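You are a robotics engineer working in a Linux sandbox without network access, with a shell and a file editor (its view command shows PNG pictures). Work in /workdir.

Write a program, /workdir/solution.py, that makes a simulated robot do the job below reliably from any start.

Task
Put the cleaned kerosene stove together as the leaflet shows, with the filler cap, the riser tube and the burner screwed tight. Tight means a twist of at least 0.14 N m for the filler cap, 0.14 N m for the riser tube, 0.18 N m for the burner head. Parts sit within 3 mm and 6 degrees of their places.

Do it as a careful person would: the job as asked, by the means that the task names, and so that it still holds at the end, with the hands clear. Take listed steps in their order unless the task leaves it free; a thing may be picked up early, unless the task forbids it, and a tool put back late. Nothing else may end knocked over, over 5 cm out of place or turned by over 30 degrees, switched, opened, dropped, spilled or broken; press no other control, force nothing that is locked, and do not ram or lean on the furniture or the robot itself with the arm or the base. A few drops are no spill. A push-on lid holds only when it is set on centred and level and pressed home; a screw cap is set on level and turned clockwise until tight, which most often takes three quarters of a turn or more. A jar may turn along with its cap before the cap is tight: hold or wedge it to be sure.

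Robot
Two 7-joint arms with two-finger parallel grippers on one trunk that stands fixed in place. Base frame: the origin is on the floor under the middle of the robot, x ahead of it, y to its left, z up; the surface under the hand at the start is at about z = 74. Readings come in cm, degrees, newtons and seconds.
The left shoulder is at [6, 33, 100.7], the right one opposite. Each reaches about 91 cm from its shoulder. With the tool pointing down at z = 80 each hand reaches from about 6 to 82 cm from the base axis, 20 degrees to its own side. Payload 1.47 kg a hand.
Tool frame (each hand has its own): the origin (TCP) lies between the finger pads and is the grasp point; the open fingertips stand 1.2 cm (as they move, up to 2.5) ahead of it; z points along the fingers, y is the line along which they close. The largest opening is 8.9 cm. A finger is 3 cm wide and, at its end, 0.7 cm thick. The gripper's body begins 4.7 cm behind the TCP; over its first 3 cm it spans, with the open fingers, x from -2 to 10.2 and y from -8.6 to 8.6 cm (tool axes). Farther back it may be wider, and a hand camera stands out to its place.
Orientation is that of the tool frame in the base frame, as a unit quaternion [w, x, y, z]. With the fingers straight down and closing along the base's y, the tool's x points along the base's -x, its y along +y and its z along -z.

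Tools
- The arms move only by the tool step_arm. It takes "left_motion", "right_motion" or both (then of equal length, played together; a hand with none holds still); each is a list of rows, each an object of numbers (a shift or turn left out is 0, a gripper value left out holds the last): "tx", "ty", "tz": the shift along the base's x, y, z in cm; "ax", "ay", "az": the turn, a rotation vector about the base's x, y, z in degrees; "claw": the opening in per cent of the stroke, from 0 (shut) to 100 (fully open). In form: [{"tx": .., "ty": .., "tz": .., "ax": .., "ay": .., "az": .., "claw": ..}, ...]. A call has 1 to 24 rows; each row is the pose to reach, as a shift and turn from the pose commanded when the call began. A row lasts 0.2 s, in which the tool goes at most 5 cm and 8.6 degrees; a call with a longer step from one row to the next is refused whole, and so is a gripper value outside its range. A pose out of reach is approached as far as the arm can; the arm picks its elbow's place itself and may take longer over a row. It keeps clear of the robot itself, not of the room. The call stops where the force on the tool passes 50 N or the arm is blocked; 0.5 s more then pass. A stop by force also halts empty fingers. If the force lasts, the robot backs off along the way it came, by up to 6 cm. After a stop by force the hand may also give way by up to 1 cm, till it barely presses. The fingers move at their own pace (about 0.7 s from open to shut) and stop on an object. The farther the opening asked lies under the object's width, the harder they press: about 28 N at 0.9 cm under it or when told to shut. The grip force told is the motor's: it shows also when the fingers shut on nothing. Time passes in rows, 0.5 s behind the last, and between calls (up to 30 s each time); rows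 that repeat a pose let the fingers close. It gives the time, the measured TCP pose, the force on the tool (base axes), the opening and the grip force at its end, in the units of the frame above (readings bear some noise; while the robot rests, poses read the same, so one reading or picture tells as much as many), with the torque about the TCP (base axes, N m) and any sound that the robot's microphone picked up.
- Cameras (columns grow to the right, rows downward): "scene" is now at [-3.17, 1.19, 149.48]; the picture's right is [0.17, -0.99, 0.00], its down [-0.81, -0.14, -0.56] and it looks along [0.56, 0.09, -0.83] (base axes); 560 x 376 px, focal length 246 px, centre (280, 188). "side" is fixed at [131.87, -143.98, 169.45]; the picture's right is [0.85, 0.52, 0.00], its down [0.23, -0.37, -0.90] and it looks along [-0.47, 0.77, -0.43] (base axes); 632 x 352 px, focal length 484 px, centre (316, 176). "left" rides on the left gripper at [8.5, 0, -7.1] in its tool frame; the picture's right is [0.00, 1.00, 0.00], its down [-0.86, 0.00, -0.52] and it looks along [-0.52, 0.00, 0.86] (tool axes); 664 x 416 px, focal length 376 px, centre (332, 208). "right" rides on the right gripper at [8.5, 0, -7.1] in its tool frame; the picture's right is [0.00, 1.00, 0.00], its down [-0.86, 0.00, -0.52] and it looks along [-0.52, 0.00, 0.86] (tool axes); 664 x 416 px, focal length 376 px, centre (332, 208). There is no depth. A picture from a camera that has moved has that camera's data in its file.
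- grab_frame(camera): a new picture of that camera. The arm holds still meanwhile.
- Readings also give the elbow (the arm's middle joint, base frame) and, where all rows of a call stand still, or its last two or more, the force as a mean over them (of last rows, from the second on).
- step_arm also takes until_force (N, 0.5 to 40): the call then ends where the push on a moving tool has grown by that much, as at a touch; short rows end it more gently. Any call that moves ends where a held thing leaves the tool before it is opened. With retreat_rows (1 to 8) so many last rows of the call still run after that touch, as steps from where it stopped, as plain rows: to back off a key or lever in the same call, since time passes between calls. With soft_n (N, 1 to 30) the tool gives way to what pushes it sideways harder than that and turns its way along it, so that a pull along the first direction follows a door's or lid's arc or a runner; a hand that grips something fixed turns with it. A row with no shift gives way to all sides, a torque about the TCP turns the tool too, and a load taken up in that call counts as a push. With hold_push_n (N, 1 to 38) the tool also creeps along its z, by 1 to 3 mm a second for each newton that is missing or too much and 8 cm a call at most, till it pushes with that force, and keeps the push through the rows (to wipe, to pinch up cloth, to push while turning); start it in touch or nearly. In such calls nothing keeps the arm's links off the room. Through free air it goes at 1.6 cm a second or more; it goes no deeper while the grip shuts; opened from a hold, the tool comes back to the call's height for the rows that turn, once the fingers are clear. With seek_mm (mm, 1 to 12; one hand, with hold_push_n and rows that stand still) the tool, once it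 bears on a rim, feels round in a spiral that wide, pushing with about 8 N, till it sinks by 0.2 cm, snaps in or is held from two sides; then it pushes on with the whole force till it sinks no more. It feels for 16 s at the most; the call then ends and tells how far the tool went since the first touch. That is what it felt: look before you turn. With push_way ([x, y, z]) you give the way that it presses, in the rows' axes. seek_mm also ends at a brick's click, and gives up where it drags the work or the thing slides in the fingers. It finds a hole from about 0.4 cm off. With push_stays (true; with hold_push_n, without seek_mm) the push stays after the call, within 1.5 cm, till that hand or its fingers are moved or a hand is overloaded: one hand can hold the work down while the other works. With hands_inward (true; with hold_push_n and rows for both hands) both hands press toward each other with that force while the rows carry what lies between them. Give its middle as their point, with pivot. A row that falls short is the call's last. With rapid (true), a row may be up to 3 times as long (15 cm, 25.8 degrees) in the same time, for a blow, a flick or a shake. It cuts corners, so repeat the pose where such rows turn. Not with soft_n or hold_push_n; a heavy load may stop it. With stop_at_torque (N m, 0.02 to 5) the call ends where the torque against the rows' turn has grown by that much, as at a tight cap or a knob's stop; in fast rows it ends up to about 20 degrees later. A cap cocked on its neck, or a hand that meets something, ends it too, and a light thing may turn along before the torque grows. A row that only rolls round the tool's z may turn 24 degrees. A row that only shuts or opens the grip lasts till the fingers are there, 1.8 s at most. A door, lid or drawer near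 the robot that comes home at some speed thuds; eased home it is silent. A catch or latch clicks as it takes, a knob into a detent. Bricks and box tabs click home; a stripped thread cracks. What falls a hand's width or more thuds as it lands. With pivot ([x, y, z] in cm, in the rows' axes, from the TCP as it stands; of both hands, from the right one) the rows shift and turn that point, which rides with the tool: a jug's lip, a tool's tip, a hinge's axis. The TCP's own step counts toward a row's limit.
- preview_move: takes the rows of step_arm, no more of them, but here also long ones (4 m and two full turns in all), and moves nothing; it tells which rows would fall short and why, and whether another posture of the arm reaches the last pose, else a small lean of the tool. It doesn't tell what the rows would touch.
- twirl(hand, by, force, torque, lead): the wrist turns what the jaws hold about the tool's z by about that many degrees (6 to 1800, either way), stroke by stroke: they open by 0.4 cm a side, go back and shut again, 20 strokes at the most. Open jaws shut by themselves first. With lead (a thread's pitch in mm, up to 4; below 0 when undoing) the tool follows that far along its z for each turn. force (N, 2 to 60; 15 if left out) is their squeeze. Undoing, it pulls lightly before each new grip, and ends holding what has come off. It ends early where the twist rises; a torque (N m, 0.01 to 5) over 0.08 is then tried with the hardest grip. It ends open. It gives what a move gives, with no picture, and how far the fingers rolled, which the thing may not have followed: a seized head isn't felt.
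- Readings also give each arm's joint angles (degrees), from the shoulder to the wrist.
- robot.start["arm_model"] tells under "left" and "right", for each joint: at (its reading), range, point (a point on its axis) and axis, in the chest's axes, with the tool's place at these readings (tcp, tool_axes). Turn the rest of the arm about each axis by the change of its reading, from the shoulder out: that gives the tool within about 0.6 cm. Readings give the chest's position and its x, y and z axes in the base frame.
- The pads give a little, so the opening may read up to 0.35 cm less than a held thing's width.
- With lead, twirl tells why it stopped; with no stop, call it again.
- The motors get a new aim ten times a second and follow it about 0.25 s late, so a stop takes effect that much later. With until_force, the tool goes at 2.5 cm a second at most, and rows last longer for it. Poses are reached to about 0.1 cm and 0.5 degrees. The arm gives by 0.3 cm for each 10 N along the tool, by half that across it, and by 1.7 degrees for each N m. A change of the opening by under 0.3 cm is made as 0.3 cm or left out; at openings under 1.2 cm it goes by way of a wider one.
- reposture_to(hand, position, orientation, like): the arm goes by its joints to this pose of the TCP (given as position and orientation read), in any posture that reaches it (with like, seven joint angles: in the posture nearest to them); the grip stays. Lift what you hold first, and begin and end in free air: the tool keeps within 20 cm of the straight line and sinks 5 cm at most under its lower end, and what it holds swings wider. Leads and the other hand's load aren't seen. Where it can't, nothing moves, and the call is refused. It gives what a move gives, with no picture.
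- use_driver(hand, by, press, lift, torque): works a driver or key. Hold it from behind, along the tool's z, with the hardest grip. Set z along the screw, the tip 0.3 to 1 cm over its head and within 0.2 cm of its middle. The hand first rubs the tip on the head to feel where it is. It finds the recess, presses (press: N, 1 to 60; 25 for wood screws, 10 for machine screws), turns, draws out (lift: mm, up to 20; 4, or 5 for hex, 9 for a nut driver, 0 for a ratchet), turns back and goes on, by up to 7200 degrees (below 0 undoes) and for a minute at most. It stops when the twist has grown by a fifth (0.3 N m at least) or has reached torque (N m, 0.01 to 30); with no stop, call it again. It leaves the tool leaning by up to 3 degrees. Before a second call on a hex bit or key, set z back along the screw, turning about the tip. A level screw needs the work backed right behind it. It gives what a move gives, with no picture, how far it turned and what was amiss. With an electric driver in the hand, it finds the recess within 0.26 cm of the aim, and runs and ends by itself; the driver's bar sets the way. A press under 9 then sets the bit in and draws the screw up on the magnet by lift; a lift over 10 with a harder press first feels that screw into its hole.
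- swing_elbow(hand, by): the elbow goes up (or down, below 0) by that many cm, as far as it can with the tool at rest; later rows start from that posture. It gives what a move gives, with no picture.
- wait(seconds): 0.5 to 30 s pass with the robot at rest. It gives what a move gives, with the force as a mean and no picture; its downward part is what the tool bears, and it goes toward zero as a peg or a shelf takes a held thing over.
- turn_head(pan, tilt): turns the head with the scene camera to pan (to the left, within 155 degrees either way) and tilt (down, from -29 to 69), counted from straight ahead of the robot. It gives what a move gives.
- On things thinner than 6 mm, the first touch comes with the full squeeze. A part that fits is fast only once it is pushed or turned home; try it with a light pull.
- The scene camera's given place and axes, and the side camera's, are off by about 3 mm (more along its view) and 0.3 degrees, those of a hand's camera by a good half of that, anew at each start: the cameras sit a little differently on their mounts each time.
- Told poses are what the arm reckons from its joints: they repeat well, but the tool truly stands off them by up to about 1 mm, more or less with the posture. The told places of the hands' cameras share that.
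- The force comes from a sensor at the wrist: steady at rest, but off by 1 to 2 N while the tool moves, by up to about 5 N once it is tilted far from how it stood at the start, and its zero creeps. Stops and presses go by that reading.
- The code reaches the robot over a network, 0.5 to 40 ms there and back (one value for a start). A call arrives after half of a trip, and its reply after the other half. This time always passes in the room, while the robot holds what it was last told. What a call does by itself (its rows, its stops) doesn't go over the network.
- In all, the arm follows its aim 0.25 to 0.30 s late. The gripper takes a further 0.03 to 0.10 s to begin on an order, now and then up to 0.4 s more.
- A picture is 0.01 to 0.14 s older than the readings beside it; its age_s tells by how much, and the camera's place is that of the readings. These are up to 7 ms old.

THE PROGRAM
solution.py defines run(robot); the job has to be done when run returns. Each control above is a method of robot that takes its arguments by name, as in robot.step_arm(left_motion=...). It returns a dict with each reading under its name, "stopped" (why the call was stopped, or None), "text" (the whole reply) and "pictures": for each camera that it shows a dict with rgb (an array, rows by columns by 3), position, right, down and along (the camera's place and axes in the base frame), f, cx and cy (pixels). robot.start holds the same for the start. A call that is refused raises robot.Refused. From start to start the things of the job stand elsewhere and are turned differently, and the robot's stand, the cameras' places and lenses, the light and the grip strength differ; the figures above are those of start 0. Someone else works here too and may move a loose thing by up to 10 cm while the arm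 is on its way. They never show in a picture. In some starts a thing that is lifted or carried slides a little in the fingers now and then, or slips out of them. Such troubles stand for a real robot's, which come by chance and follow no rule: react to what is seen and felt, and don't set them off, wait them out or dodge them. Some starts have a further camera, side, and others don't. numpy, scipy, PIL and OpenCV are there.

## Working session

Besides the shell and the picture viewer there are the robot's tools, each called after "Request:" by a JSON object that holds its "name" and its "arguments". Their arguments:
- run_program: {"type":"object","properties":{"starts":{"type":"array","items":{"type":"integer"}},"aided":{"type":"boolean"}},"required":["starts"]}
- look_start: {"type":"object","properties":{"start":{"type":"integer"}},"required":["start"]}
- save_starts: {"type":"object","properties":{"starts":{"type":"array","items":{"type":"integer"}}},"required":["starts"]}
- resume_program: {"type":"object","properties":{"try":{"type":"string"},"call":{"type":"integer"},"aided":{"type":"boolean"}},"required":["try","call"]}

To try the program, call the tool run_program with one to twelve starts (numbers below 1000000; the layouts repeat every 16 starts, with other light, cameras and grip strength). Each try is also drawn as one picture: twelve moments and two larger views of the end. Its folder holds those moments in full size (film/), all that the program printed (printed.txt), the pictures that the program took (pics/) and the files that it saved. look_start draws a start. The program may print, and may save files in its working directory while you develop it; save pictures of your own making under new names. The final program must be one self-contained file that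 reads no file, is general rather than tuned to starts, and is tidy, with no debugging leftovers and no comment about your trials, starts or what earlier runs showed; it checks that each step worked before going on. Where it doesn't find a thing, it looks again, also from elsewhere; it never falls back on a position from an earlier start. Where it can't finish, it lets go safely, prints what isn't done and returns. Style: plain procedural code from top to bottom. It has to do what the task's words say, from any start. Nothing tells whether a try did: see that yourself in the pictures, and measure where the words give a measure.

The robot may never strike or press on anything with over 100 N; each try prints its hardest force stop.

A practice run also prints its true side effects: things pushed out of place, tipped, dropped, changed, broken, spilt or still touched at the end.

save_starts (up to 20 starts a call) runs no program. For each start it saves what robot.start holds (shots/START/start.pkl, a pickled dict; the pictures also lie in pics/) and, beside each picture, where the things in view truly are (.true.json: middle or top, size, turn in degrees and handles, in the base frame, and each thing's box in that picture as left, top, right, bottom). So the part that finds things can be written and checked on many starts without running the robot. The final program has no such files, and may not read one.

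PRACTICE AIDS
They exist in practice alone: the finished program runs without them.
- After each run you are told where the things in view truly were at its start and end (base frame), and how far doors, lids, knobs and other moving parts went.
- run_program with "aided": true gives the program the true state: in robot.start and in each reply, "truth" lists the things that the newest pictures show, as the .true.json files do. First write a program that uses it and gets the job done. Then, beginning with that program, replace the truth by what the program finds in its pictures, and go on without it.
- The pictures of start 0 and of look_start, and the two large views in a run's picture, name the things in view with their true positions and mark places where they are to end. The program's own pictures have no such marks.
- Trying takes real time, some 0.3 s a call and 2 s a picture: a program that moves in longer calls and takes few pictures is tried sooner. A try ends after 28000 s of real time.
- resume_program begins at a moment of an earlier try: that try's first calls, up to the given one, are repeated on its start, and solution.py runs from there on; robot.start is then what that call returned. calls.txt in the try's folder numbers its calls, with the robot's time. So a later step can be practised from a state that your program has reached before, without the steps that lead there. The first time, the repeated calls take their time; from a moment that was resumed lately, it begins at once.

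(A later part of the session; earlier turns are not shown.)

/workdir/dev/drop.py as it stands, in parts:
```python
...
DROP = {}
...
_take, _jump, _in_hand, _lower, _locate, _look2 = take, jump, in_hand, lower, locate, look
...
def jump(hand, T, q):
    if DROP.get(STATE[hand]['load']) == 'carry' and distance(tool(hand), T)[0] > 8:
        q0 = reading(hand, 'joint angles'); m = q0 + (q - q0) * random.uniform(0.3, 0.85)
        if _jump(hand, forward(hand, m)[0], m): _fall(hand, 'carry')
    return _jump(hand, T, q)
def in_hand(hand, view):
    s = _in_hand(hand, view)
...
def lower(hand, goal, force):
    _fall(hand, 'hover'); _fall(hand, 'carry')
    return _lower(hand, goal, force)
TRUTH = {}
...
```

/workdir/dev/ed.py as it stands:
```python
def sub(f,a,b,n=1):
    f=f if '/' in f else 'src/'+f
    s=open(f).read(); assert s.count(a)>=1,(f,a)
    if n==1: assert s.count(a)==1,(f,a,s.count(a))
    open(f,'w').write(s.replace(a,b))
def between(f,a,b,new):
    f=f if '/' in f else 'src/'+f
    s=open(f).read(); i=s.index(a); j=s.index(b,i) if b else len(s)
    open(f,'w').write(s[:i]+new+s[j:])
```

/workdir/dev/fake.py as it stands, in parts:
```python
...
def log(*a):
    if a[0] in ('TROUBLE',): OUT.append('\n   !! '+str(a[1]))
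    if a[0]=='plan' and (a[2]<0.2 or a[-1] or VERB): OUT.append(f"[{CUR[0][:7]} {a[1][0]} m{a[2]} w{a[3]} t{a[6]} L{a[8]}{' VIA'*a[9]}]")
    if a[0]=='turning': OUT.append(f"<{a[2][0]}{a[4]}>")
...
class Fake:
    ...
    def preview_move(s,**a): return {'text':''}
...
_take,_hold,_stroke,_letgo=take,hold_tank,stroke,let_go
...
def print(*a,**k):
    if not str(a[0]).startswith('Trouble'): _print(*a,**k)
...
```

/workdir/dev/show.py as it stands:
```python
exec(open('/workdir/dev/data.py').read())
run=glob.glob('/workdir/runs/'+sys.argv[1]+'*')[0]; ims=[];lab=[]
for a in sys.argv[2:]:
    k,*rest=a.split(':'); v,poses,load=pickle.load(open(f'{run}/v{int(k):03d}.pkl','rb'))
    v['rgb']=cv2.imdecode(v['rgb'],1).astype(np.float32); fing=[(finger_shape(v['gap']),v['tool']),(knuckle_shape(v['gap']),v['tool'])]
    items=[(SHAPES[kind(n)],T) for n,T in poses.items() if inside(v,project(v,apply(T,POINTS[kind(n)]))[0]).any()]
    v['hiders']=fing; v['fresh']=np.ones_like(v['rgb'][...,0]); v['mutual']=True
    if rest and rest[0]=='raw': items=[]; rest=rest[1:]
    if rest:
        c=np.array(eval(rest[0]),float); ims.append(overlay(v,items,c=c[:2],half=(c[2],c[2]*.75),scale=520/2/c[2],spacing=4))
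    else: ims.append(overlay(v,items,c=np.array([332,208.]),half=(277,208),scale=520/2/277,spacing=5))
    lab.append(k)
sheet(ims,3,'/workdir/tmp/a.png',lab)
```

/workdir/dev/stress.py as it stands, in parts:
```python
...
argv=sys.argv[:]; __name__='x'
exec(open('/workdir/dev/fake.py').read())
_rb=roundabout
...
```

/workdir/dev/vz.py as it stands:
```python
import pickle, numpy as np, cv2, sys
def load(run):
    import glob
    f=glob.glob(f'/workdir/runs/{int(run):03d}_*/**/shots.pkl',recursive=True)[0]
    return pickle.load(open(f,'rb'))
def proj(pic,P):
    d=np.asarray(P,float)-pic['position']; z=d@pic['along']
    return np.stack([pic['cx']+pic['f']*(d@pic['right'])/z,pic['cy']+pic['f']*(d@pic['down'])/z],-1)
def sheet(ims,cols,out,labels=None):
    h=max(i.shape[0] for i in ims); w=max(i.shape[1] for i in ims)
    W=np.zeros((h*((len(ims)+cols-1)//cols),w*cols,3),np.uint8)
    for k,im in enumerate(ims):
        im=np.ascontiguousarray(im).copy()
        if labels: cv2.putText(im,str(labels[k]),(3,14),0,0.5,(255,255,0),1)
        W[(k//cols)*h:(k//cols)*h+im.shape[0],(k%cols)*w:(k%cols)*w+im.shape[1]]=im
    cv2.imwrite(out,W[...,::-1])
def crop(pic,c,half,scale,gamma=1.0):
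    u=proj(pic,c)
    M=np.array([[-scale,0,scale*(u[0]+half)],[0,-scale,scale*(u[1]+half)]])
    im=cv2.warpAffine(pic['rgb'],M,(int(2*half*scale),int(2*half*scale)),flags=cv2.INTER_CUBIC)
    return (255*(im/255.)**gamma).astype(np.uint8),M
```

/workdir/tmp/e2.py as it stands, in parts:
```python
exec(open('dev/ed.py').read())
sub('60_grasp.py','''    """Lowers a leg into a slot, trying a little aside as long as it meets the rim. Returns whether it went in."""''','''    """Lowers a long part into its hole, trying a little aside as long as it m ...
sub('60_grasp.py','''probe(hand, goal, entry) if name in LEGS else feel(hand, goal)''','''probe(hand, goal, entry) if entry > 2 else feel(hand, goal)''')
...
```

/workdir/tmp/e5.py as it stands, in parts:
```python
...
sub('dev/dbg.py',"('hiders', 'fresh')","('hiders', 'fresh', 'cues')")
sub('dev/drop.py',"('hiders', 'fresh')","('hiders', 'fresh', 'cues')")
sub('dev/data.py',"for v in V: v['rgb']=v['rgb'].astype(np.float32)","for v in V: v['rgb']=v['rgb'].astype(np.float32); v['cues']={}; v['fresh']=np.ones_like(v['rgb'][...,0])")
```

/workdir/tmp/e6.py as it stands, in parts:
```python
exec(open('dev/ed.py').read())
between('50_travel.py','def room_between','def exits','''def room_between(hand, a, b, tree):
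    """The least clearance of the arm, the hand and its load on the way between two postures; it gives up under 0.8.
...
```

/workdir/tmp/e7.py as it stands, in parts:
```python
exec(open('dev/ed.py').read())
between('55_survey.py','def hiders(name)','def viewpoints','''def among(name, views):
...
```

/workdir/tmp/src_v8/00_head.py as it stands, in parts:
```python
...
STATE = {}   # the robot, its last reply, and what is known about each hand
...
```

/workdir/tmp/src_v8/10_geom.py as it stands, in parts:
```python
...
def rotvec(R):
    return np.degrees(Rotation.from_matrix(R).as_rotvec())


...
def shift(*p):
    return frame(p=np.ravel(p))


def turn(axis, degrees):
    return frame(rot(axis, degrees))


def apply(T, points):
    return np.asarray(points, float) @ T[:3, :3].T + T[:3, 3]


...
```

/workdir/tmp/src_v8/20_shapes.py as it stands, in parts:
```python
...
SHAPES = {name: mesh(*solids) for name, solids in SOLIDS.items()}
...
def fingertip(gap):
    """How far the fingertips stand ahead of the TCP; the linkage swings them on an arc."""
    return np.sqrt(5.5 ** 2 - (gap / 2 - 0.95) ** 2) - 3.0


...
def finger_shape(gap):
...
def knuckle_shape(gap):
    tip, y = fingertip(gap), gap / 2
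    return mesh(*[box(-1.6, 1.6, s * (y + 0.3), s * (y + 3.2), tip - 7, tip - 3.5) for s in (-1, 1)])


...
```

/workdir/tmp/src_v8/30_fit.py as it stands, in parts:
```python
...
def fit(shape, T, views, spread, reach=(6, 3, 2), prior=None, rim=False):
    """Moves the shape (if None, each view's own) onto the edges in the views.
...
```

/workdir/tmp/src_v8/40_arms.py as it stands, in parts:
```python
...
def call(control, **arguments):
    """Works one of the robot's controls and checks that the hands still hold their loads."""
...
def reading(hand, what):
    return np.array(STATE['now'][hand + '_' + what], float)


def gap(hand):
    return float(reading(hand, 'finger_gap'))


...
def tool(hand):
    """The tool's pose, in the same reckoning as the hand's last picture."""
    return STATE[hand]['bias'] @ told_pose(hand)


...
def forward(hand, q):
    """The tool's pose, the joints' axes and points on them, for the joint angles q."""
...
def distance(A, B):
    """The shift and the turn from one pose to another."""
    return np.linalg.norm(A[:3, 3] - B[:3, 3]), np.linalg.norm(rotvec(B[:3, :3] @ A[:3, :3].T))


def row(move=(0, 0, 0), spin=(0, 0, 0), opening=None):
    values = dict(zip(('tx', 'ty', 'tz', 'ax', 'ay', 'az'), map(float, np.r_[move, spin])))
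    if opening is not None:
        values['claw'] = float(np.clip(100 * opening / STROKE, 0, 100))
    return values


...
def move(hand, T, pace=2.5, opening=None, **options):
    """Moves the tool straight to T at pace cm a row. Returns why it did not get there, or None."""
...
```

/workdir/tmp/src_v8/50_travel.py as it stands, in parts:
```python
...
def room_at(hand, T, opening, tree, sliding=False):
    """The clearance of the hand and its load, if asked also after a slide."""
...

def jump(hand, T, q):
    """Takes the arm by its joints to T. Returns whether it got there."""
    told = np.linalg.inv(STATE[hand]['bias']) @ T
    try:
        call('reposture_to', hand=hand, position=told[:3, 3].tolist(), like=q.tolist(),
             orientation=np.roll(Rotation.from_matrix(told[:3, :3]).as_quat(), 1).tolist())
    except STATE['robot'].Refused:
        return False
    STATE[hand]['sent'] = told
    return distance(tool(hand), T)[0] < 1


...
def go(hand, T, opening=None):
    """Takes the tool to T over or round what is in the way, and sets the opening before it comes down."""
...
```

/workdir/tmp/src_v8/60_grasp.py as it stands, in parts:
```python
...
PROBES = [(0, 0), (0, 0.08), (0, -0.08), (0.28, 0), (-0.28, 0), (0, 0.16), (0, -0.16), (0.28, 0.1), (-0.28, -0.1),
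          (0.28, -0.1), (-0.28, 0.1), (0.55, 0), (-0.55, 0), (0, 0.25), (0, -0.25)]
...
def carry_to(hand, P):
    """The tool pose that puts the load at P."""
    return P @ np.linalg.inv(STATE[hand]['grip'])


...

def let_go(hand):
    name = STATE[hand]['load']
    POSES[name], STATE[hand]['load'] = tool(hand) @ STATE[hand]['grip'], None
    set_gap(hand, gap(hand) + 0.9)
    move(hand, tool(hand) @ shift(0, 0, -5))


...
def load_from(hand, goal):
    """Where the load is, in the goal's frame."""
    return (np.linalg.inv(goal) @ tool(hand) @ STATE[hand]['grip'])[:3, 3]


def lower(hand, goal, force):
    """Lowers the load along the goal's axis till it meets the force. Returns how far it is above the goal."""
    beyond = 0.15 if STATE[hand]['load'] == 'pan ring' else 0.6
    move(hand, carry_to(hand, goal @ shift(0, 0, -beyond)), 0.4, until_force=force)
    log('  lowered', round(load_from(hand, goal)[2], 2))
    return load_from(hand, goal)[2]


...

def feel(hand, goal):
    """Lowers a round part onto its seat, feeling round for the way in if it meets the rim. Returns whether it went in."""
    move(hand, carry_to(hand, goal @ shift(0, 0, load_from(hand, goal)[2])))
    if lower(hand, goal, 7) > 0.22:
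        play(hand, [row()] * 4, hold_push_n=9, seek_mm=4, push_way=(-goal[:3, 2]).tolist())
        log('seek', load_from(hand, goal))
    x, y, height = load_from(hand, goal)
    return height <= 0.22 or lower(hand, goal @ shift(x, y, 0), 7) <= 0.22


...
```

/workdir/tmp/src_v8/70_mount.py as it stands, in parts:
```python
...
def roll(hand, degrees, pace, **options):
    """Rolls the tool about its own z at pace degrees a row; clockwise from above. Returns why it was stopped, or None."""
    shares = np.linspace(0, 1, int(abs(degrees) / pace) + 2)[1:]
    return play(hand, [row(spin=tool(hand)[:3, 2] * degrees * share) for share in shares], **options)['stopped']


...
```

View /workdir/tmp/a.png

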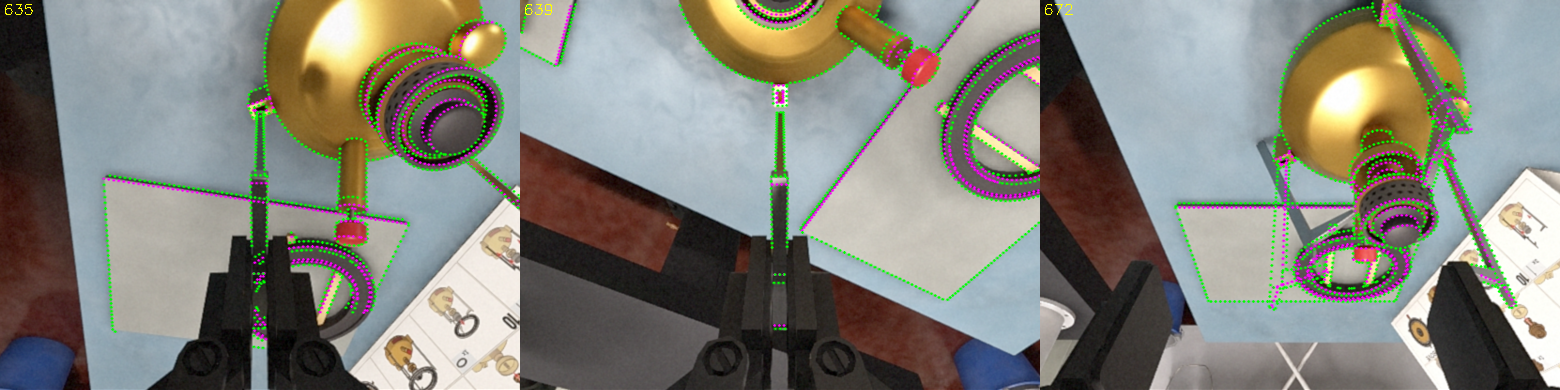

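```bash
cd /workdir && python3 dev/show.py 032_start135 635:332,115,40 639:332,105,40 639:raw:332,105,40 639:332,200,60 639:raw:332,200,60 635:raw:332,115,40
```

```text
(no output)
```

View /workdir/tmp/a.png

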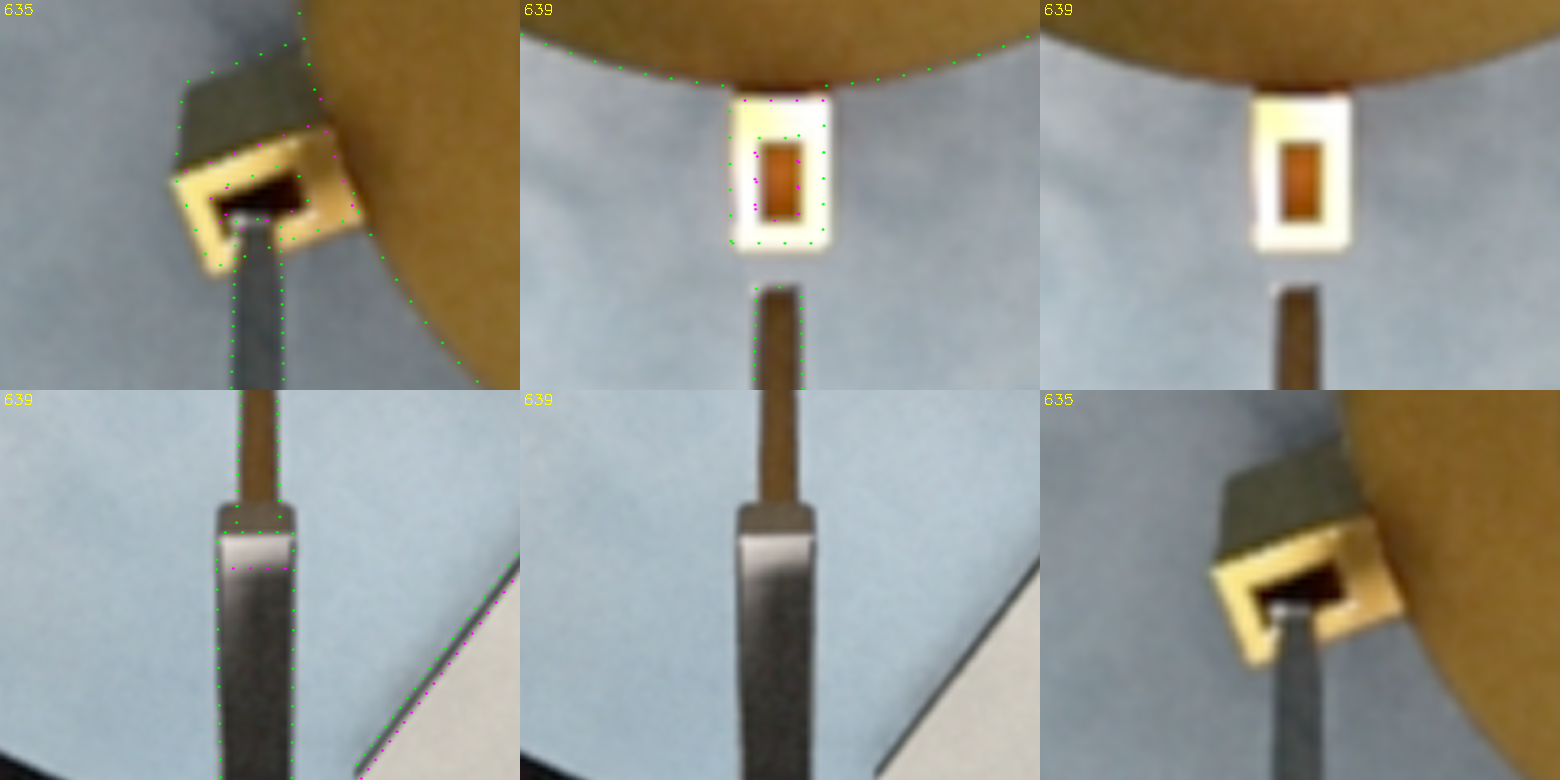

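```bash
cd /workdir && cat > tmp/t18.py <<'P'
exec(open('/workdir/dev/data.py').read())
def load(run,k):
    v,poses,ld=pickle.load(open(f'runs/{run}/v{k:03d}.pkl','rb')); v['rgb']=cv2.imdecode(v['rgb'],1).astype(np.float32); v['fresh']=np.ones_like(v['rgb'][...,0]); v['cues']={}
    v['hiders']=[(finger_shape(v['gap']),v['tool']),(knuckle_shape(v['gap']),v['tool'])]; return v,poses,ld
for k in (635,639):
    v,poses,ld=load('032_start135',k); grip=np.linalg.inv(v['tool'])@poses[ld]; shape=SHAPES['leg']
    seen={**v,'T':np.linalg.inv(v['tool'])@v['T'],'hiders':[(h,np.eye(4)) for h,_ in v['hiders']]}
    pads=shift(0,0,fingertip(v['gap'])-.7); own={**shape,'V':apply(np.linalg.inv(pads)@grip,shape['V']),'N':shape['N']@grip[:3,:3].T}
    for sl in (-.5,0,.4,.8,1.2):
        print(k,sl,*[f"| {s:.3f} z{T[2,3]-pads[2,3]:.2f} x{T[0,3]:.2f} p{rotvec(T[:3,:3])[1]:.1f}" for pv in (0,1.3,-1.3) for T,s in [fit(own,shift(0,0,sl)@pads@turn(Y,pv),[seen],[.12,.05,.3,1,.5,1],(8,4,2.5,2))]])
P
python3 tmp/t18.py; grep -h "in hand" runs/02[2-9]*/log.txt runs/03*/log.txt | tr -d '[]' | awk '$6>0.9{print $6, $8}' | tr '\n' ';'; grep -B12 "lowered 0.61\|lowered 0.45" runs/032*/log.txt | grep "in hand\|lowered"|cut -c1-120
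```

```text
635 -0.5 | 0.635 z-0.47 x0.09 p-0.0 | 0.566 z-0.42 x0.06 p1.3 | 0.660 z-0.46 x0.07 p-1.2
635 0 | 0.727 z0.04 x-0.06 p0.2 | 0.717 z0.03 x-0.04 p1.4 | 0.722 z-0.08 x0.07 p-1.3
635 0.4 | 0.716 z0.31 x0.00 p-0.1 | 0.678 z0.29 x0.04 p1.2 | 0.718 z0.10 x0.07 p-1.3
635 0.8 | 0.570 z0.71 x0.05 p0.1 | 0.671 z0.52 x-0.05 p1.3 | 0.559 z0.72 x0.02 p-1.1
635 1.2 | 0.458 z1.14 x0.04 p0.1 | 0.504 z0.98 x-0.01 p1.5 | 0.463 z1.12 x0.05 p-1.3
639 -0.5 | 0.701 z-0.39 x0.01 p0.2 | 0.648 z-0.40 x0.04 p1.5 | 0.648 z-0.41 x0.05 p-1.3
639 0 | 0.727 z0.03 x-0.03 p0.1 | 0.710 z0.02 x0.01 p1.3 | 0.678 z0.03 x-0.05 p-1.1
639 0.4 | 0.710 z0.06 x0.15 p-0.3 | 0.631 z0.28 x0.11 p1.5 | 0.709 z0.07 x0.13 p-1.4
639 0.8 | 0.642 z0.53 x-0.05 p-0.1 | 0.604 z0.48 x0.01 p1.5 | 0.608 z0.55 x-0.09 p-1.2
639 1.2 | 0.509 z0.92 x0.00 p0.2 | 0.488 z0.98 x0.00 p1.3 | 0.509 z0.90 x0.02 p-1.1
2.19 -0.08;3.07 -0.06;4.18 -2.67;3.25 0.06;runs/032_start135/log.txt-in hand 0.72 [-0.01 -0.01 -0.01] [-0.09 -0.03  0.17]
runs/032_start135/log.txt-in hand 0.7 [0.01 0.   0.  ] [ 0.06 -0.04  0.17]
runs/032_start135/log.txt:  lowered 0.45
runs/032_start143/log.txt-in hand 0.65 [ 0.02 -0.01 -0.08] [0.05 0.23 0.26]
runs/032_start143/log.txt-in hand 0.68 [ 0.02 -0.    0.01] [-0.01  0.08  0.02]
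runs/032_start143/log.txt:  lowered 0.61
```

```bash
cd /workdir && grep -h "^  lowered" runs/0[23]*/log.txt | awk '$2>1&&$2<3.1' | tr '\n' ';'; echo; sed -n 40,44p runs/032_start135/calls.txt | cut -c1-260; for s in 129 130 139 143; do echo == $s; grep -B9 "did not get through" runs/032_start$s/log.txt | grep -v "look\|in hand" | cut -c1-170 | tail -12; done; grep -c REFUSED runs/03[12]*/log.txt | tr '\n' ' '
```

```text
  lowered 1.06;  lowered 2.86;  lowered 2.85;  lowered 2.86;  lowered 2.86;  lowered 2.84;  lowered 2.84;  lowered 2.83;  lowered 2.82;  lowered 2.83;  lowered 2.81;  lowered 2.72;  lowered 1.28;  lowered 1.28;  lowered 1.26;  lowered 1.26;  lowered 1.27;  lowered 1.27;  lowered 1.25;  lowered 1.19;  lowered 1.25;  lowered 1.25;  lowered 1.24;  lowered 1.23;  lowered 1.21;  lowered 1.2;  lowered 1.2;  lowered 1.2;  lowered 1.19;  lowered 1.14;  lowered 1.19;  lowered 1.19;  lowered 1.18;  lowered 1.18;  lowered 1.16;  lowered 1.16;  lowered 1.03;  lowered 1.03;  lowered 1.09;  lowered 1.12;  lowered 1.01;
40 106.2 s step_arm
41 106.2 s grab_frame
42 107.0 s preview_move
43 107.1 s preview_move
44 108.9 s step_arm
== 129
747 step r  p[ 47.64  -8.04 113.49] f[ 0.3  0.1 -0.3] m[-0.03  0.05  0.01] g8.89/0 
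   REFUSED reposture_to it found no way there; nothing moved
      from [  17.    6.   11.   82.    7.   95. -112.] to [ 75.  10.  -0. 104. -13.  72. -60.] [23.7 13.8 96.9] [ 0.18 -0.16 -0.97] right hand would fall short: row 1 (ro
748 step r  p[ 47.65  -8.08 119.46] f[ 0.5  0.2 -0.3] m[-0.05  0.07  0.02] g8.89/0 
   REFUSED reposture_to it found no way there; nothing moved
      from [  17.   12.   12.   64.    6.  107. -110.] to [ 75.   9.  -0.  99. -13.  79. -62.] [ 23.7  13.8 100.9] [ 0.18 -0.16 -0.97] every row is in reach
749 step r  p[ 23.77  13.76 100.89] f[ 0.3  0.2 -0.1] m[-0.02 -0.03  0.03] g8.89/0 
750 step r  p[ 23.81  13.74 100.91] f[ 0.3  0.1 -0.3] m[-0.01 -0.04  0.04] g8.89/0 
LOCATED third leg False [32.44  6.49 74.4 ] 91 true [([32.4, 6.5, 74.2], 90, 0.2), ([17.1, 6.7, 4.8], 90, 71.3)]
TROUBLE the right hand did not get through
== 130
   REFUSED reposture_to it found no way there; nothing moved
      from [15.  5. -2. 92. 55. 80. 97.] to [  33.   53.    4.   36.   38.  122. -121.] [ 41.4  10.8 103.5] [-0.76  0.15 -0.64] right hand would fall short: row 1 (row 1:
209 step r  p[ 53.05  -2.28 128.44] f[ 0.1 -0.1 -0.9] m[0.06 0.01 0.02] g2.36/25 
   REFUSED reposture_to it found no way there; nothing moved
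      from [ 14.  10.  -2.  71.  54.  91. 109.] to [  33.   53.    4.   36.   38.  122. -121.] [ 41.4  10.8 103.5] [-0.76  0.15 -0.64] right hand would fall short: row 1 
210 step r  p[ 53.01  -2.28 131.44] f[ 0.  -0.2 -1. ] m[0.08 0.   0.01] g2.36/26 
   REFUSED reposture_to it found no way there; nothing moved
      from [ 13.  13.  -2.  62.  55.  94. 114.] to [  33.   50.    4.   48.   36.  116. -126.] [41.4 10.8 99.5] [-0.76  0.15 -0.64] right hand would fall short: row 1 (ro
211 step r  p[ 53.01  -2.28 131.44] f[ 0.1  0.  -0.9] m[0.05 0.01 0.02] g2.36/25 
TROUBLE the right hand did not get through
== 139
TROUBLE the right hand did not get through
--
   guess False [13.99  9.87 77.23] [-0.69  0.01 -0.72] 0.26 0.5
   guess False [ 9.91  9.48 73.16] [0.69 0.16 0.71] 0.25 0.45
   guess False [10.51  9.19 72.82] [0.51 0.26 0.82] 0.29 0.5
   guess False [11.26  9.82 74.34] [0.7  0.03 0.71] 0.26 0.44
   guess False [13.52 10.24 77.11] [-0.59 -0.16 -0.79] 0.21 0.46
  locate 10 [14.7 10.3 75.1] 0.56
246 repo r  p[ 11.87  12.66 119.75] f[-0.2  0.  -0.1] m[ 0.   -0.03  0.  ] g8.88/0  [ 44.  -1.  35.  80.   6.  98. -60.] asked [ 80.  -1.  -0.  80.   5.  97. -60.]
247 step r  p[ 11.96  12.75 105.54] f[-0.1  0.2  0.4] m[-0.03 -0.03  0.01] g8.88/0 
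LOCATED pump plunger False [14.7  10.28 75.09] 89 true [([14.7, 10.2, 75.1], 88, 0.1)]
TROUBLE the right hand did not get through
== 143
TROUBLE the left hand did not get through
--
163 step l  p[ 51.95  25.43 126.65] f[0.7 0.7 0. ] m[ 0.02  0.04 -0.12] g2.35/24 
   REFUSED reposture_to it found no way there; nothing moved
      from [-50.  62. 120.  58. 157. -78.  18.] to [ 39.  -2.  -1. 123.  61.  28.  10.] [ 49.1  -6.3 103.8] [ 0.25 -0.71 -0.65] every row is in reach
164 step l  p[ 48.93  -6.29 103.78] f[ 0.5  1.  -0.3] m[-0.07  0.03 -0.09] g2.29/27 
   REFUSED reposture_to it found no way there; nothing moved
      from [-21.  67. 109.  98. 104. -56. -73.] to [ 13.  27.   3.  80.  39.  65. -40.] [ 65.    3.  102.9] [ 0.02 -0.63 -0.78] left hand would fall short: row 1 (row 1: 
165 step l  p[ 48.89  -6.3  103.78] f[ 0.6  0.7 -0.4] m[-0.07  0.04 -0.09] g2.29/27 
166 step l  p[ 48.9   -6.3  103.78] f[ 0.5  0.8 -0.3] m[-0.07  0.03 -0.08] g2.29/27 
167 step l  p[ 48.9   -6.3  103.78] f[ 0.5  0.9 -0.3] m[-0.07  0.04 -0.09] g2.29/27 
TROUBLE the left hand did not get through
runs/031_start112/log.txt:0 runs/031_start115/log.txt:0 runs/031_start116/log.txt:0 runs/031_start118/log.txt:0 runs/031_start121/log.txt:0 runs/031_start122/log.txt:0 runs/031_start125/log.txt:0 runs/031_start126/log.txt:1 runs/032_start129/log.txt:5 runs/032_start130/log.txt:15 runs/032_start133/log.txt:0 runs/032_start135/log.txt:22 runs/032_start139/log.txt:1 runs/032_start143/log.txt:17 
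```

```bash
cd /workdir && for s in 130 143; do echo == $s; awk '/REFUSED/&&!n{n=NR} {L[NR]=$0} END{for(i=n-6;i<n+26;i++)print L[i]}' runs/032_start$s/log.txt | grep -v "look\|in hand\|REFUSED" | sed 's/f\[.*m\[[^]]*\]//; s/hand would fall short: row 1 (row 1: //' | cut -c1-235; done; grep -A1 REFUSED runs/031_start126/log.txt | cut -c1-250; sed -n '/^plan right 0.21/,/^41/p' runs/032_start135/log.txt | sed 's/f\[.*m\[[^]]*\]//' | cut -c1-120 | tail -8
```

```text
== 130
181 step r {'until_force': 4} p[31.88 19.01 77.46]  g4.35/0 
182 step r  p[31.88 19.01 77.47]  g2.36/26 
took pump plunger True 2.36 2.38 [ 0.03 -0.03 -0.  ]
183 step r  p[31.83 18.95 83.45]  g2.36/26 
184 step r  p[31.79 18.87 89.41]  g2.36/26 
185 repo r  p[55.75  9.41 99.31]  g2.36/26 
      from [ 31.  16.   3. 108.  73.  36.  57.] to [ 26.   9.   3. 141. 106.  66. 171.] [37.1  6.3 91.2] [-0.07  0.97 -0.22] every row is in reach
186 step r  p[37.08  6.3  91.21]  g2.36/26 
187 step r  p[37.09  6.29 91.19]  g2.36/26 
188 step r  p[35.71  3.92 89.85]  g2.36/26 
190 step r  p[40.21  3.9  92.11]  g2.36/26 
191 repo r  p[ 46.1    2.04 109.7 ]  g2.36/26 
192 repo r  p[ 42.2    2.2  101.63]  g2.36/25 
193 repo r  p[41.36 10.88 93.43]  g2.36/26 
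  seen tank 0.11 [47.49  9.64 79.5 ] tilt 0.0 169.0
195 repo r  p[ 42.34  13.97 102.59]  g2.36/26 
197 repo r  p[ 51.83  14.66 102.53]  g2.36/26 
  seen tank 0.53 [47.5   9.58 79.49] tilt 0.0 169.1
199 repo r  p[ 58.76  -0.18 100.78]  g2.36/25 
      from [28. 20. -0. 88. 15. 62.  1.] to [ 28.  19.   3. 104.  79.  49. 119.] [ 54.1  12.  101.2] [ 0.02  0.89 -0.46] every row is in reach
200 step r  p[ 54.18  11.73 101.27]  g2.36/26 
201 step r  p[ 54.09  12.   101.25]  g2.36/26 
202 repo r  p[36.46  5.02 90.45]  g2.36/26 
203 step r  p[35.86  3.89 89.86]  g2.36/25 
== 143
149 step l  p[56.15 38.95 83.24]  g4.40/0 
150 step l {'until_force': 4} p[59.12 39.17 81.54]  g4.40/0 
151 step l  p[59.13 39.17 81.56]  g2.35/24 
took pump plunger True 2.35 2.38 [ 0.01  0.03 -0.03]
152 step l  p[59.07 39.18 87.53]  g2.35/24 
153 step l  p[59.09 39.18 97.51]  g2.35/24 
      from [-17.   1.   8. 152.  -7. -33.   4.] to [ 23.   2.  -0. 118. -55.  43.  71.] [ 61.7  19.7 102.2] [ 0.62  0.35 -0.7 ] every row is in reach
154 step l  p[ 61.64  19.76 102.21]  g2.35/24 
      from [   9.   29.   33.   86.  115.  -65. -104.] to [ 44.  57.  -4.  38. -34.  95.  60.] [64.4  0.3 95.9] [ 0.27  0.57 -0.78] left joint 6 at its end (1 is at the shoulder); short by 12.5 cm and 15.0 degrees; another posture of t
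      from [   9.   29.   33.   86.  115.  -65. -104.] to [ 21.  24.   4.  86.  78.  68. -90.] [ 56.9 -12.1 112.2] [-0.13 -0.95 -0.28] left joint 7 at its end (1 is at the shoulder); short by 7.2 cm and 24.0 degrees; another posture of
      from [   9.   29.   33.   86.  115.  -65. -104.] to [  13.   -4.   -1.  115.   66.   57. -119.] [ 55.5   6.2 111.8] [ 0.21 -0.83 -0.51] left joint 7 at its end (1 is at the shoulder); short by 4.2 cm and 26.0 degrees; another pos
      from [   9.   29.   33.   86.  115.  -65. -104.] to [ 29.   9.   2. 100.  88.  43.  17.] [ 57.3 -10.6 117.3] [ 0.24 -0.94 -0.26] every row is in reach
155 step l  p[ 57.26 -10.55 117.33]  g2.35/23 
      from [-12.  58.  92.  60. 155. -39. -98.] to [ 30.  17.   1.  93.  24. 104.  48.] [ 36.5   2.8 100.4] [-0.65 -0.08 -0.75] left joint 5, 6 at its end (1 is at the shoulder); short by 11.4 cm and 33.0 degrees; another posture of th
156 step l  p[ 57.27 -10.54 117.32]  g2.35/24 
157 step l  p[ 57.27 -10.54 117.32]  g2.35/24 
158 step l  p[ 57.27 -10.54 117.32]  g2.35/24 
TROUBLE the left hand did not get through
      from [-12.  58.  92.  60. 155. -39. -98.] to [20. 33.  5. 85. 64. 81. 66.] [ 51.7 -10.4  99.8] [-0.43 -0.8  -0.42] left the arm is stretched; short by 9.8 cm and 33.0 degrees; another posture of the arm reaches the last pose)
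159 step l  p[ 57.22 -10.5  120.34]  g2.35/24 
      from [ -8.  56.  92.  52. 154. -44. -97.] to [ 10.  12.   2. 110.  87.  65.  17.] [ 59.1   1.9 106.8] [ 0.13 -0.96 -0.26] every row is in reach
160 step l  p[ 59.03   1.88 106.77]  g2.35/24 
      from [-30.  78. 103.  72. 150. -48. -96.] to [ 14.  28.   3.  84.  41.  61. -44.] [65.   3.1 98.9] [ 0.02 -0.63 -0.78] left the arm is stretched; short by 6.9 cm and 67.0 degrees; another posture of the arm reaches the last pose)
   REFUSED reposture_to it found no way there; nothing moved
      from [ -55.  -22.  107.  150.  -21.  -35. -145.] to [ 64.   3.   0. 134. -98.  29. -57.] [33.9 13.  91.9] [ 0.71  0.38 -0.59] every row is in reach
35 step r {'until_force': 4} p[ 52.7  -26.6   77.57]  g4.87/0 
36 step r  p[ 52.73 -26.6   77.7 ]  g2.96/22 
took filler cap True 2.96 2.86 [-0.03  0.01 -0.09]
37 step r  p[ 52.72 -26.59  83.76]  g2.96/22 
38 step r  p[ 52.72 -26.64  86.78]  g2.96/22 
39 repo r  p[62.04 16.   94.24]  g2.96/22 
40 step r  p[62.05 15.98 88.21]  g2.96/22 
41 look right
```

```bash
cd /workdir && python3 - <<'P'
exec(open('dev/ed.py').read())
between('50_travel.py','def jump(','def go(','''def jump(hand, T, q, splits=3):
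    """Takes the arm by its joints to T, in shorter stages if the robot refuses. Returns whether it got there."""
    told = np.linalg.inv(STATE[hand]['bias']) @ T
    try:
        call('reposture_to', hand=hand, position=told[:3, 3].tolist(), like=q.tolist(),
             orientation=np.roll(Rotation.from_matrix(told[:3, :3]).as_quat(), 1).tolist())
    except STATE['robot'].Refused:
        halfway = (reading(hand, 'joint angles') + q) / 2
        return splits > 0 and jump(hand, forward(hand, halfway)[0], halfway, splits - 1) and jump(hand, T, q, splits - 1)
    STATE[hand]['sent'] = told
    return distance(tool(hand), T)[0] < 1


def glide(hand, T, tree):
    """Takes the tool straight to T, if there is room and reach and it need not turn far. Returns whether it got there."""
    start = tool(hand)
    room = min(room_at(hand, between(start, T, share), gap(hand), tree, True) for share in np.linspace(0, 1, 40))
    if room < 0.8 or distance(start, T)[1] > 50:
        return False
    way = [row(T[:3, 3] - start[:3, 3], rotvec(T[:3, :3] @ start[:3, :3].T))]
    return 'fall short' not in STATE['robot'].preview_move(**{hand + '_motion': way})['text'] and not move(hand, T)


''')
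between('60_grasp.py','def lower(','def feel(','''def lower(hand, goal, force, beyond):
    """Lowers the load along the goal's axis till it meets the force or is so far beyond. Returns its height above the goal."""
    move(hand, carry_to(hand, goal @ shift(0, 0, -beyond)), 0.4, until_force=force)
    log('  lowered', round(load_from(hand, goal)[2], 2))
    return load_from(hand, goal)[2]


def probe(hand, goal, entry):
    """Lowers a long part into its hole, trying a little aside as long as it meets the rim. Returns whether it went in.

    A part that meets no bottom has gone past the hole.
    """
    for dx, dy in PROBES:
        aside = goal @ shift(dx, dy, 0)
        move(hand, carry_to(hand, aside @ shift(0, 0, max(load_from(hand, goal)[2], entry) + 0.4)))
        height = lower(hand, aside, 3, 1.2)
        if 0.6 < height < entry - 0.3:
            height = lower(hand, aside, 8, 1.2)
        if height < entry - 1:
            return -1 < height < entry - 2
    return False


''')
sub('60_grasp.py',"""    move(hand, carry_to(hand, goal @ shift(0, 0, load_from(hand, goal)[2])))
    if lower(hand, goal, 7) > 0.22:""","""    beyond = 0.15 if STATE[hand]['load'] == 'pan ring' else 0.6
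    move(hand, carry_to(hand, goal @ shift(0, 0, load_from(hand, goal)[2])))
    if lower(hand, goal, 7, beyond) > 0.22:""")
sub('60_grasp.py',"shift(x, y, 0), 7) <= 0.22","shift(x, y, 0), 7, beyond) <= 0.22")
sub('dev/drop.py',"def lower(hand, goal, force):","def lower(hand, *a):")
sub('dev/drop.py',"_lower(hand, goal, force)","_lower(hand, *a)")
sub('dev/drop.py',"def jump(hand, T, q):\n    if DROP","def jump(hand, T, q, *a):\n    if not a and DROP")
sub('dev/drop.py',"    return _jump(hand, T, q)\n","    return _jump(hand, T, q, *a)\n")
sub('dev/fake.py',"def let_go(hand):\n    n=STATE[hand]['load']; move(hand,shift(0,0,.5)@tool(hand)); _letgo(hand)","def lower(hand,goal,force,beyond):\n    move(hand,carry_to(hand,goal),until_force=3); return 0")
P
grep -l "^  lowered 2.8\|^  lowered 1.2" runs/0[23]*/log.txt; grep -h "LOCATED\|DROP " runs/032*/log.txt | sed 's/np.float64//g' | cut -c1-150 | grep LOCATED; grep -A12 "LOCATED flame cap" runs/032_start130/log.txt | grep "seen\|TROUB"; ls runs/032_start130/*.pkl | grep -v "/v"
```

```text
runs/027_start48/log.txt
runs/030_start50/log.txt
LOCATED filler cap True [ 41.07 -33.99  75.67] 1 true [([41.0, -34.0, 75.6], 0, 0.1)]
LOCATED pump plunger True [29.26 33.46 75.23] 88 true [([29.3, 33.5, 75.1], 88, 0.1)]
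LOCATED pump plunger True [ 55.21 -25.69  75.94] 88 true [([55.2, -25.7, 75.9], 88, 0.0)]
LOCATED spirit cup True [43.09  1.74 86.48] 1 true [([43.2, 1.8, 86.4], 0, 0.1)]
LOCATED flame ring True [ 41.99 -17.4   75.76] 1 true [([42.0, -17.4, 75.7], 0, 0.1)]
LOCATED second leg True [25.78 51.22 72.9 ] 90 true [([17.1, 6.7, 4.8], 90, 81.8)]
LOCATED third leg False [32.44  6.49 74.4 ] 91 true [([32.4, 6.5, 74.2], 90, 0.2), ([17.1, 6.7, 4.8], 90, 71.3)]
LOCATED third leg True [32.47  6.5  74.24] 90 true [([32.4, 6.5, 74.2], 90, 0.1), ([17.1, 6.7, 4.8], 90, 71.1)]
LOCATED pump plunger True [32.39 16.34 75.17] 89 true [([32.3, 16.3, 75.1], 88, 0.1)]
LOCATED flame cap True [62.6  -2.55 75.35] 176 true [([62.6, -2.6, 75.1], 180, 0.3)]
LOCATED first leg True [48.51 30.97 84.35] 3 true [([48.4, 30.9, 84.3], 3, 0.1)]
LOCATED pan ring True [ 53.66 -20.26  76.24] 1 true [([53.7, -20.3, 76.1], 0, 0.1)]
LOCATED filler cap True [ 50.87 -23.97  75.61] 0 true [([51.0, -24.0, 75.6], 0, 0.1)]
LOCATED pump plunger True [70.12 38.4  77.71] 0 true [([70.2, 38.4, 77.7], 0, 0.1)]
LOCATED riser tube True [52.17 -7.47 76.55] 127 true [([52.3, -7.5, 76.5], 127, 0.1)]
LOCATED first leg True [46.15  4.89 78.42] 66 true [([46.3, 4.9, 78.4], 66, 0.1)]
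LOCATED third leg True [45.56 17.5  85.21] 1 true [([45.7, 17.5, 85.1], 1, 0.2)]
LOCATED pan ring True [ 63.58 -15.25  76.17] 1 true [([63.7, -15.2, 76.1], 0, 0.1)]
LOCATED filler cap True [62.67 16.71 82.61] 1 true [([62.8, 16.7, 82.7], 0, 0.2)]
LOCATED spirit cup True [62.01 13.69 86.39] 2 true [([62.1, 13.8, 86.4], 0, 0.1)]
LOCATED flame ring True [50.99  5.99 74.88] 0 true [([51.0, 6.1, 74.9], 180, 0.1)]
LOCATED flame cap True [62.06 13.58 91.21] 0 true [([62.1, 13.6, 91.4], 0, 0.2)]
LOCATED filler cap True [42.1  -8.74 75.61] 1 true [([42.1, -8.8, 75.6], 0, 0.1)]
LOCATED pump plunger False [14.68 10.32 75.19] 88 true [([14.7, 10.2, 75.1], 88, 0.2)]
LOCATED pump plunger False [14.7  10.28 75.09] 89 true [([14.7, 10.2, 75.1], 88, 0.1)]
LOCATED pump plunger True [14.68 10.29 75.08] 88 true [([14.7, 10.2, 75.1], 88, 0.1)]
LOCATED flame cap True [34.84 11.12 91.37] 1 true [([34.8, 11.1, 91.4], 0, 0.1)]
LOCATED second leg True [39.98  1.86 74.38] 88 true [([40.0, 1.8, 74.4], 88, 0.1)]
LOCATED third leg True [34.26 30.35 84.38] 3 true [([34.1, 30.4, 84.3], 3, 0.2)]
LOCATED pan ring True [34.36 10.93 93.84] 0 true [([34.4, 10.9, 93.8], 0, 0.1)]
LOCATED pump plunger True [61.12 39.38 77.78] 0 true [([61.0, 39.3, 77.7], 0, 0.2)]
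LOCATED flame ring True [50.58  4.59 90.57] 3 true [([50.5, 4.5, 90.5], 0, 0.1)]
LOCATED flame cap True [50.6   4.57 91.41] 1 true [([50.6, 4.6, 91.4], 0, 0.0)]
LOCATED pan ring True [50.66  5.05 93.79] 0 true [([50.6, 5.0, 93.8], 0, 0.1)]
LOCATED pan ring True [51.    6.77 94.4 ] 6 true [([50.9, 6.7, 94.4], 6, 0.1)]
  seen flame cap 0.45 [62.57 -2.55 75.16] tilt 180.0 
TROUBLE there is no way to take the flame cap
  seen flame cap 0.45 [62.57 -2.55 75.16] tilt 180.0 
TROUBLE there is no way to take the flame cap
runs/032_start130/cp_done_burner_head.pkl
runs/032_start130/cp_done_filler_cap.pkl
runs/032_start130/cp_done_first_leg.pkl
runs/032_start130/cp_done_flame_ring.pkl
runs/032_start130/cp_done_pan_ring.pkl
runs/032_start130/cp_done_pump_plunger.pkl
runs/032_start130/cp_done_riser_tube.pkl
runs/032_start130/cp_done_second_leg.pkl
runs/032_start130/cp_done_spirit_cup.pkl
runs/032_start130/cp_done_third_leg.pkl
runs/032_start130/cp_put_burner_head.pkl
runs/032_start130/cp_put_filler_cap.pkl
runs/032_start130/cp_put_first_leg.pkl
runs/032_start130/cp_put_flame_ring.pkl
runs/032_start130/cp_put_pan_ring.pkl
runs/032_start130/cp_put_pump_plunger.pkl
runs/032_start130/cp_put_riser_tube.pkl
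runs/032_start130/cp_put_second_leg.pkl
runs/032_start130/cp_put_spirit_cup.pkl
runs/032_start130/cp_put_third_leg.pkl
runs/032_start130/cp_surveyed.pkl
runs/032_start130/drop0164.pkl
runs/032_start130/drop0169.pkl
runs/032_start130/drop0560.pkl
runs/032_start130/drop0564.pkl
```

```bash
cd /workdir && ls && wc -l src/*.py && cat dev/build.sh
```

```text
dev
pics
runs
shots
solution.py
src
start0
tmp
   19 src/00_head.py
  104 src/10_geom.py
  108 src/20_shapes.py
  142 src/30_fit.py
  234 src/35_search.py
  158 src/40_arms.py
   40 src/45_camera.py
  257 src/50_travel.py
  218 src/55_survey.py
  127 src/57_fallen.py
  316 src/60_grasp.py
  232 src/70_mount.py
   62 src/80_run.py
 2017 total
#!/bin/bash
# usage: build.sh [dev files appended]; with none, the logging lines are stripped
cd /workdir; python3 - "$@" <<'P'
import glob,sys,re
s='\n\n\n'.join(open(f).read().strip('\n') for f in sorted(glob.glob('src/*.py'))+['dev/'+a for a in sys.argv[1:]])+'\n'
if not sys.argv[1:]:
    s=re.sub(r'(?m)^ +(log|note|checkpoint)\(.*\n','',s)
open('solution.py','w').write(s)
compile(s,'solution.py','exec')
P
```

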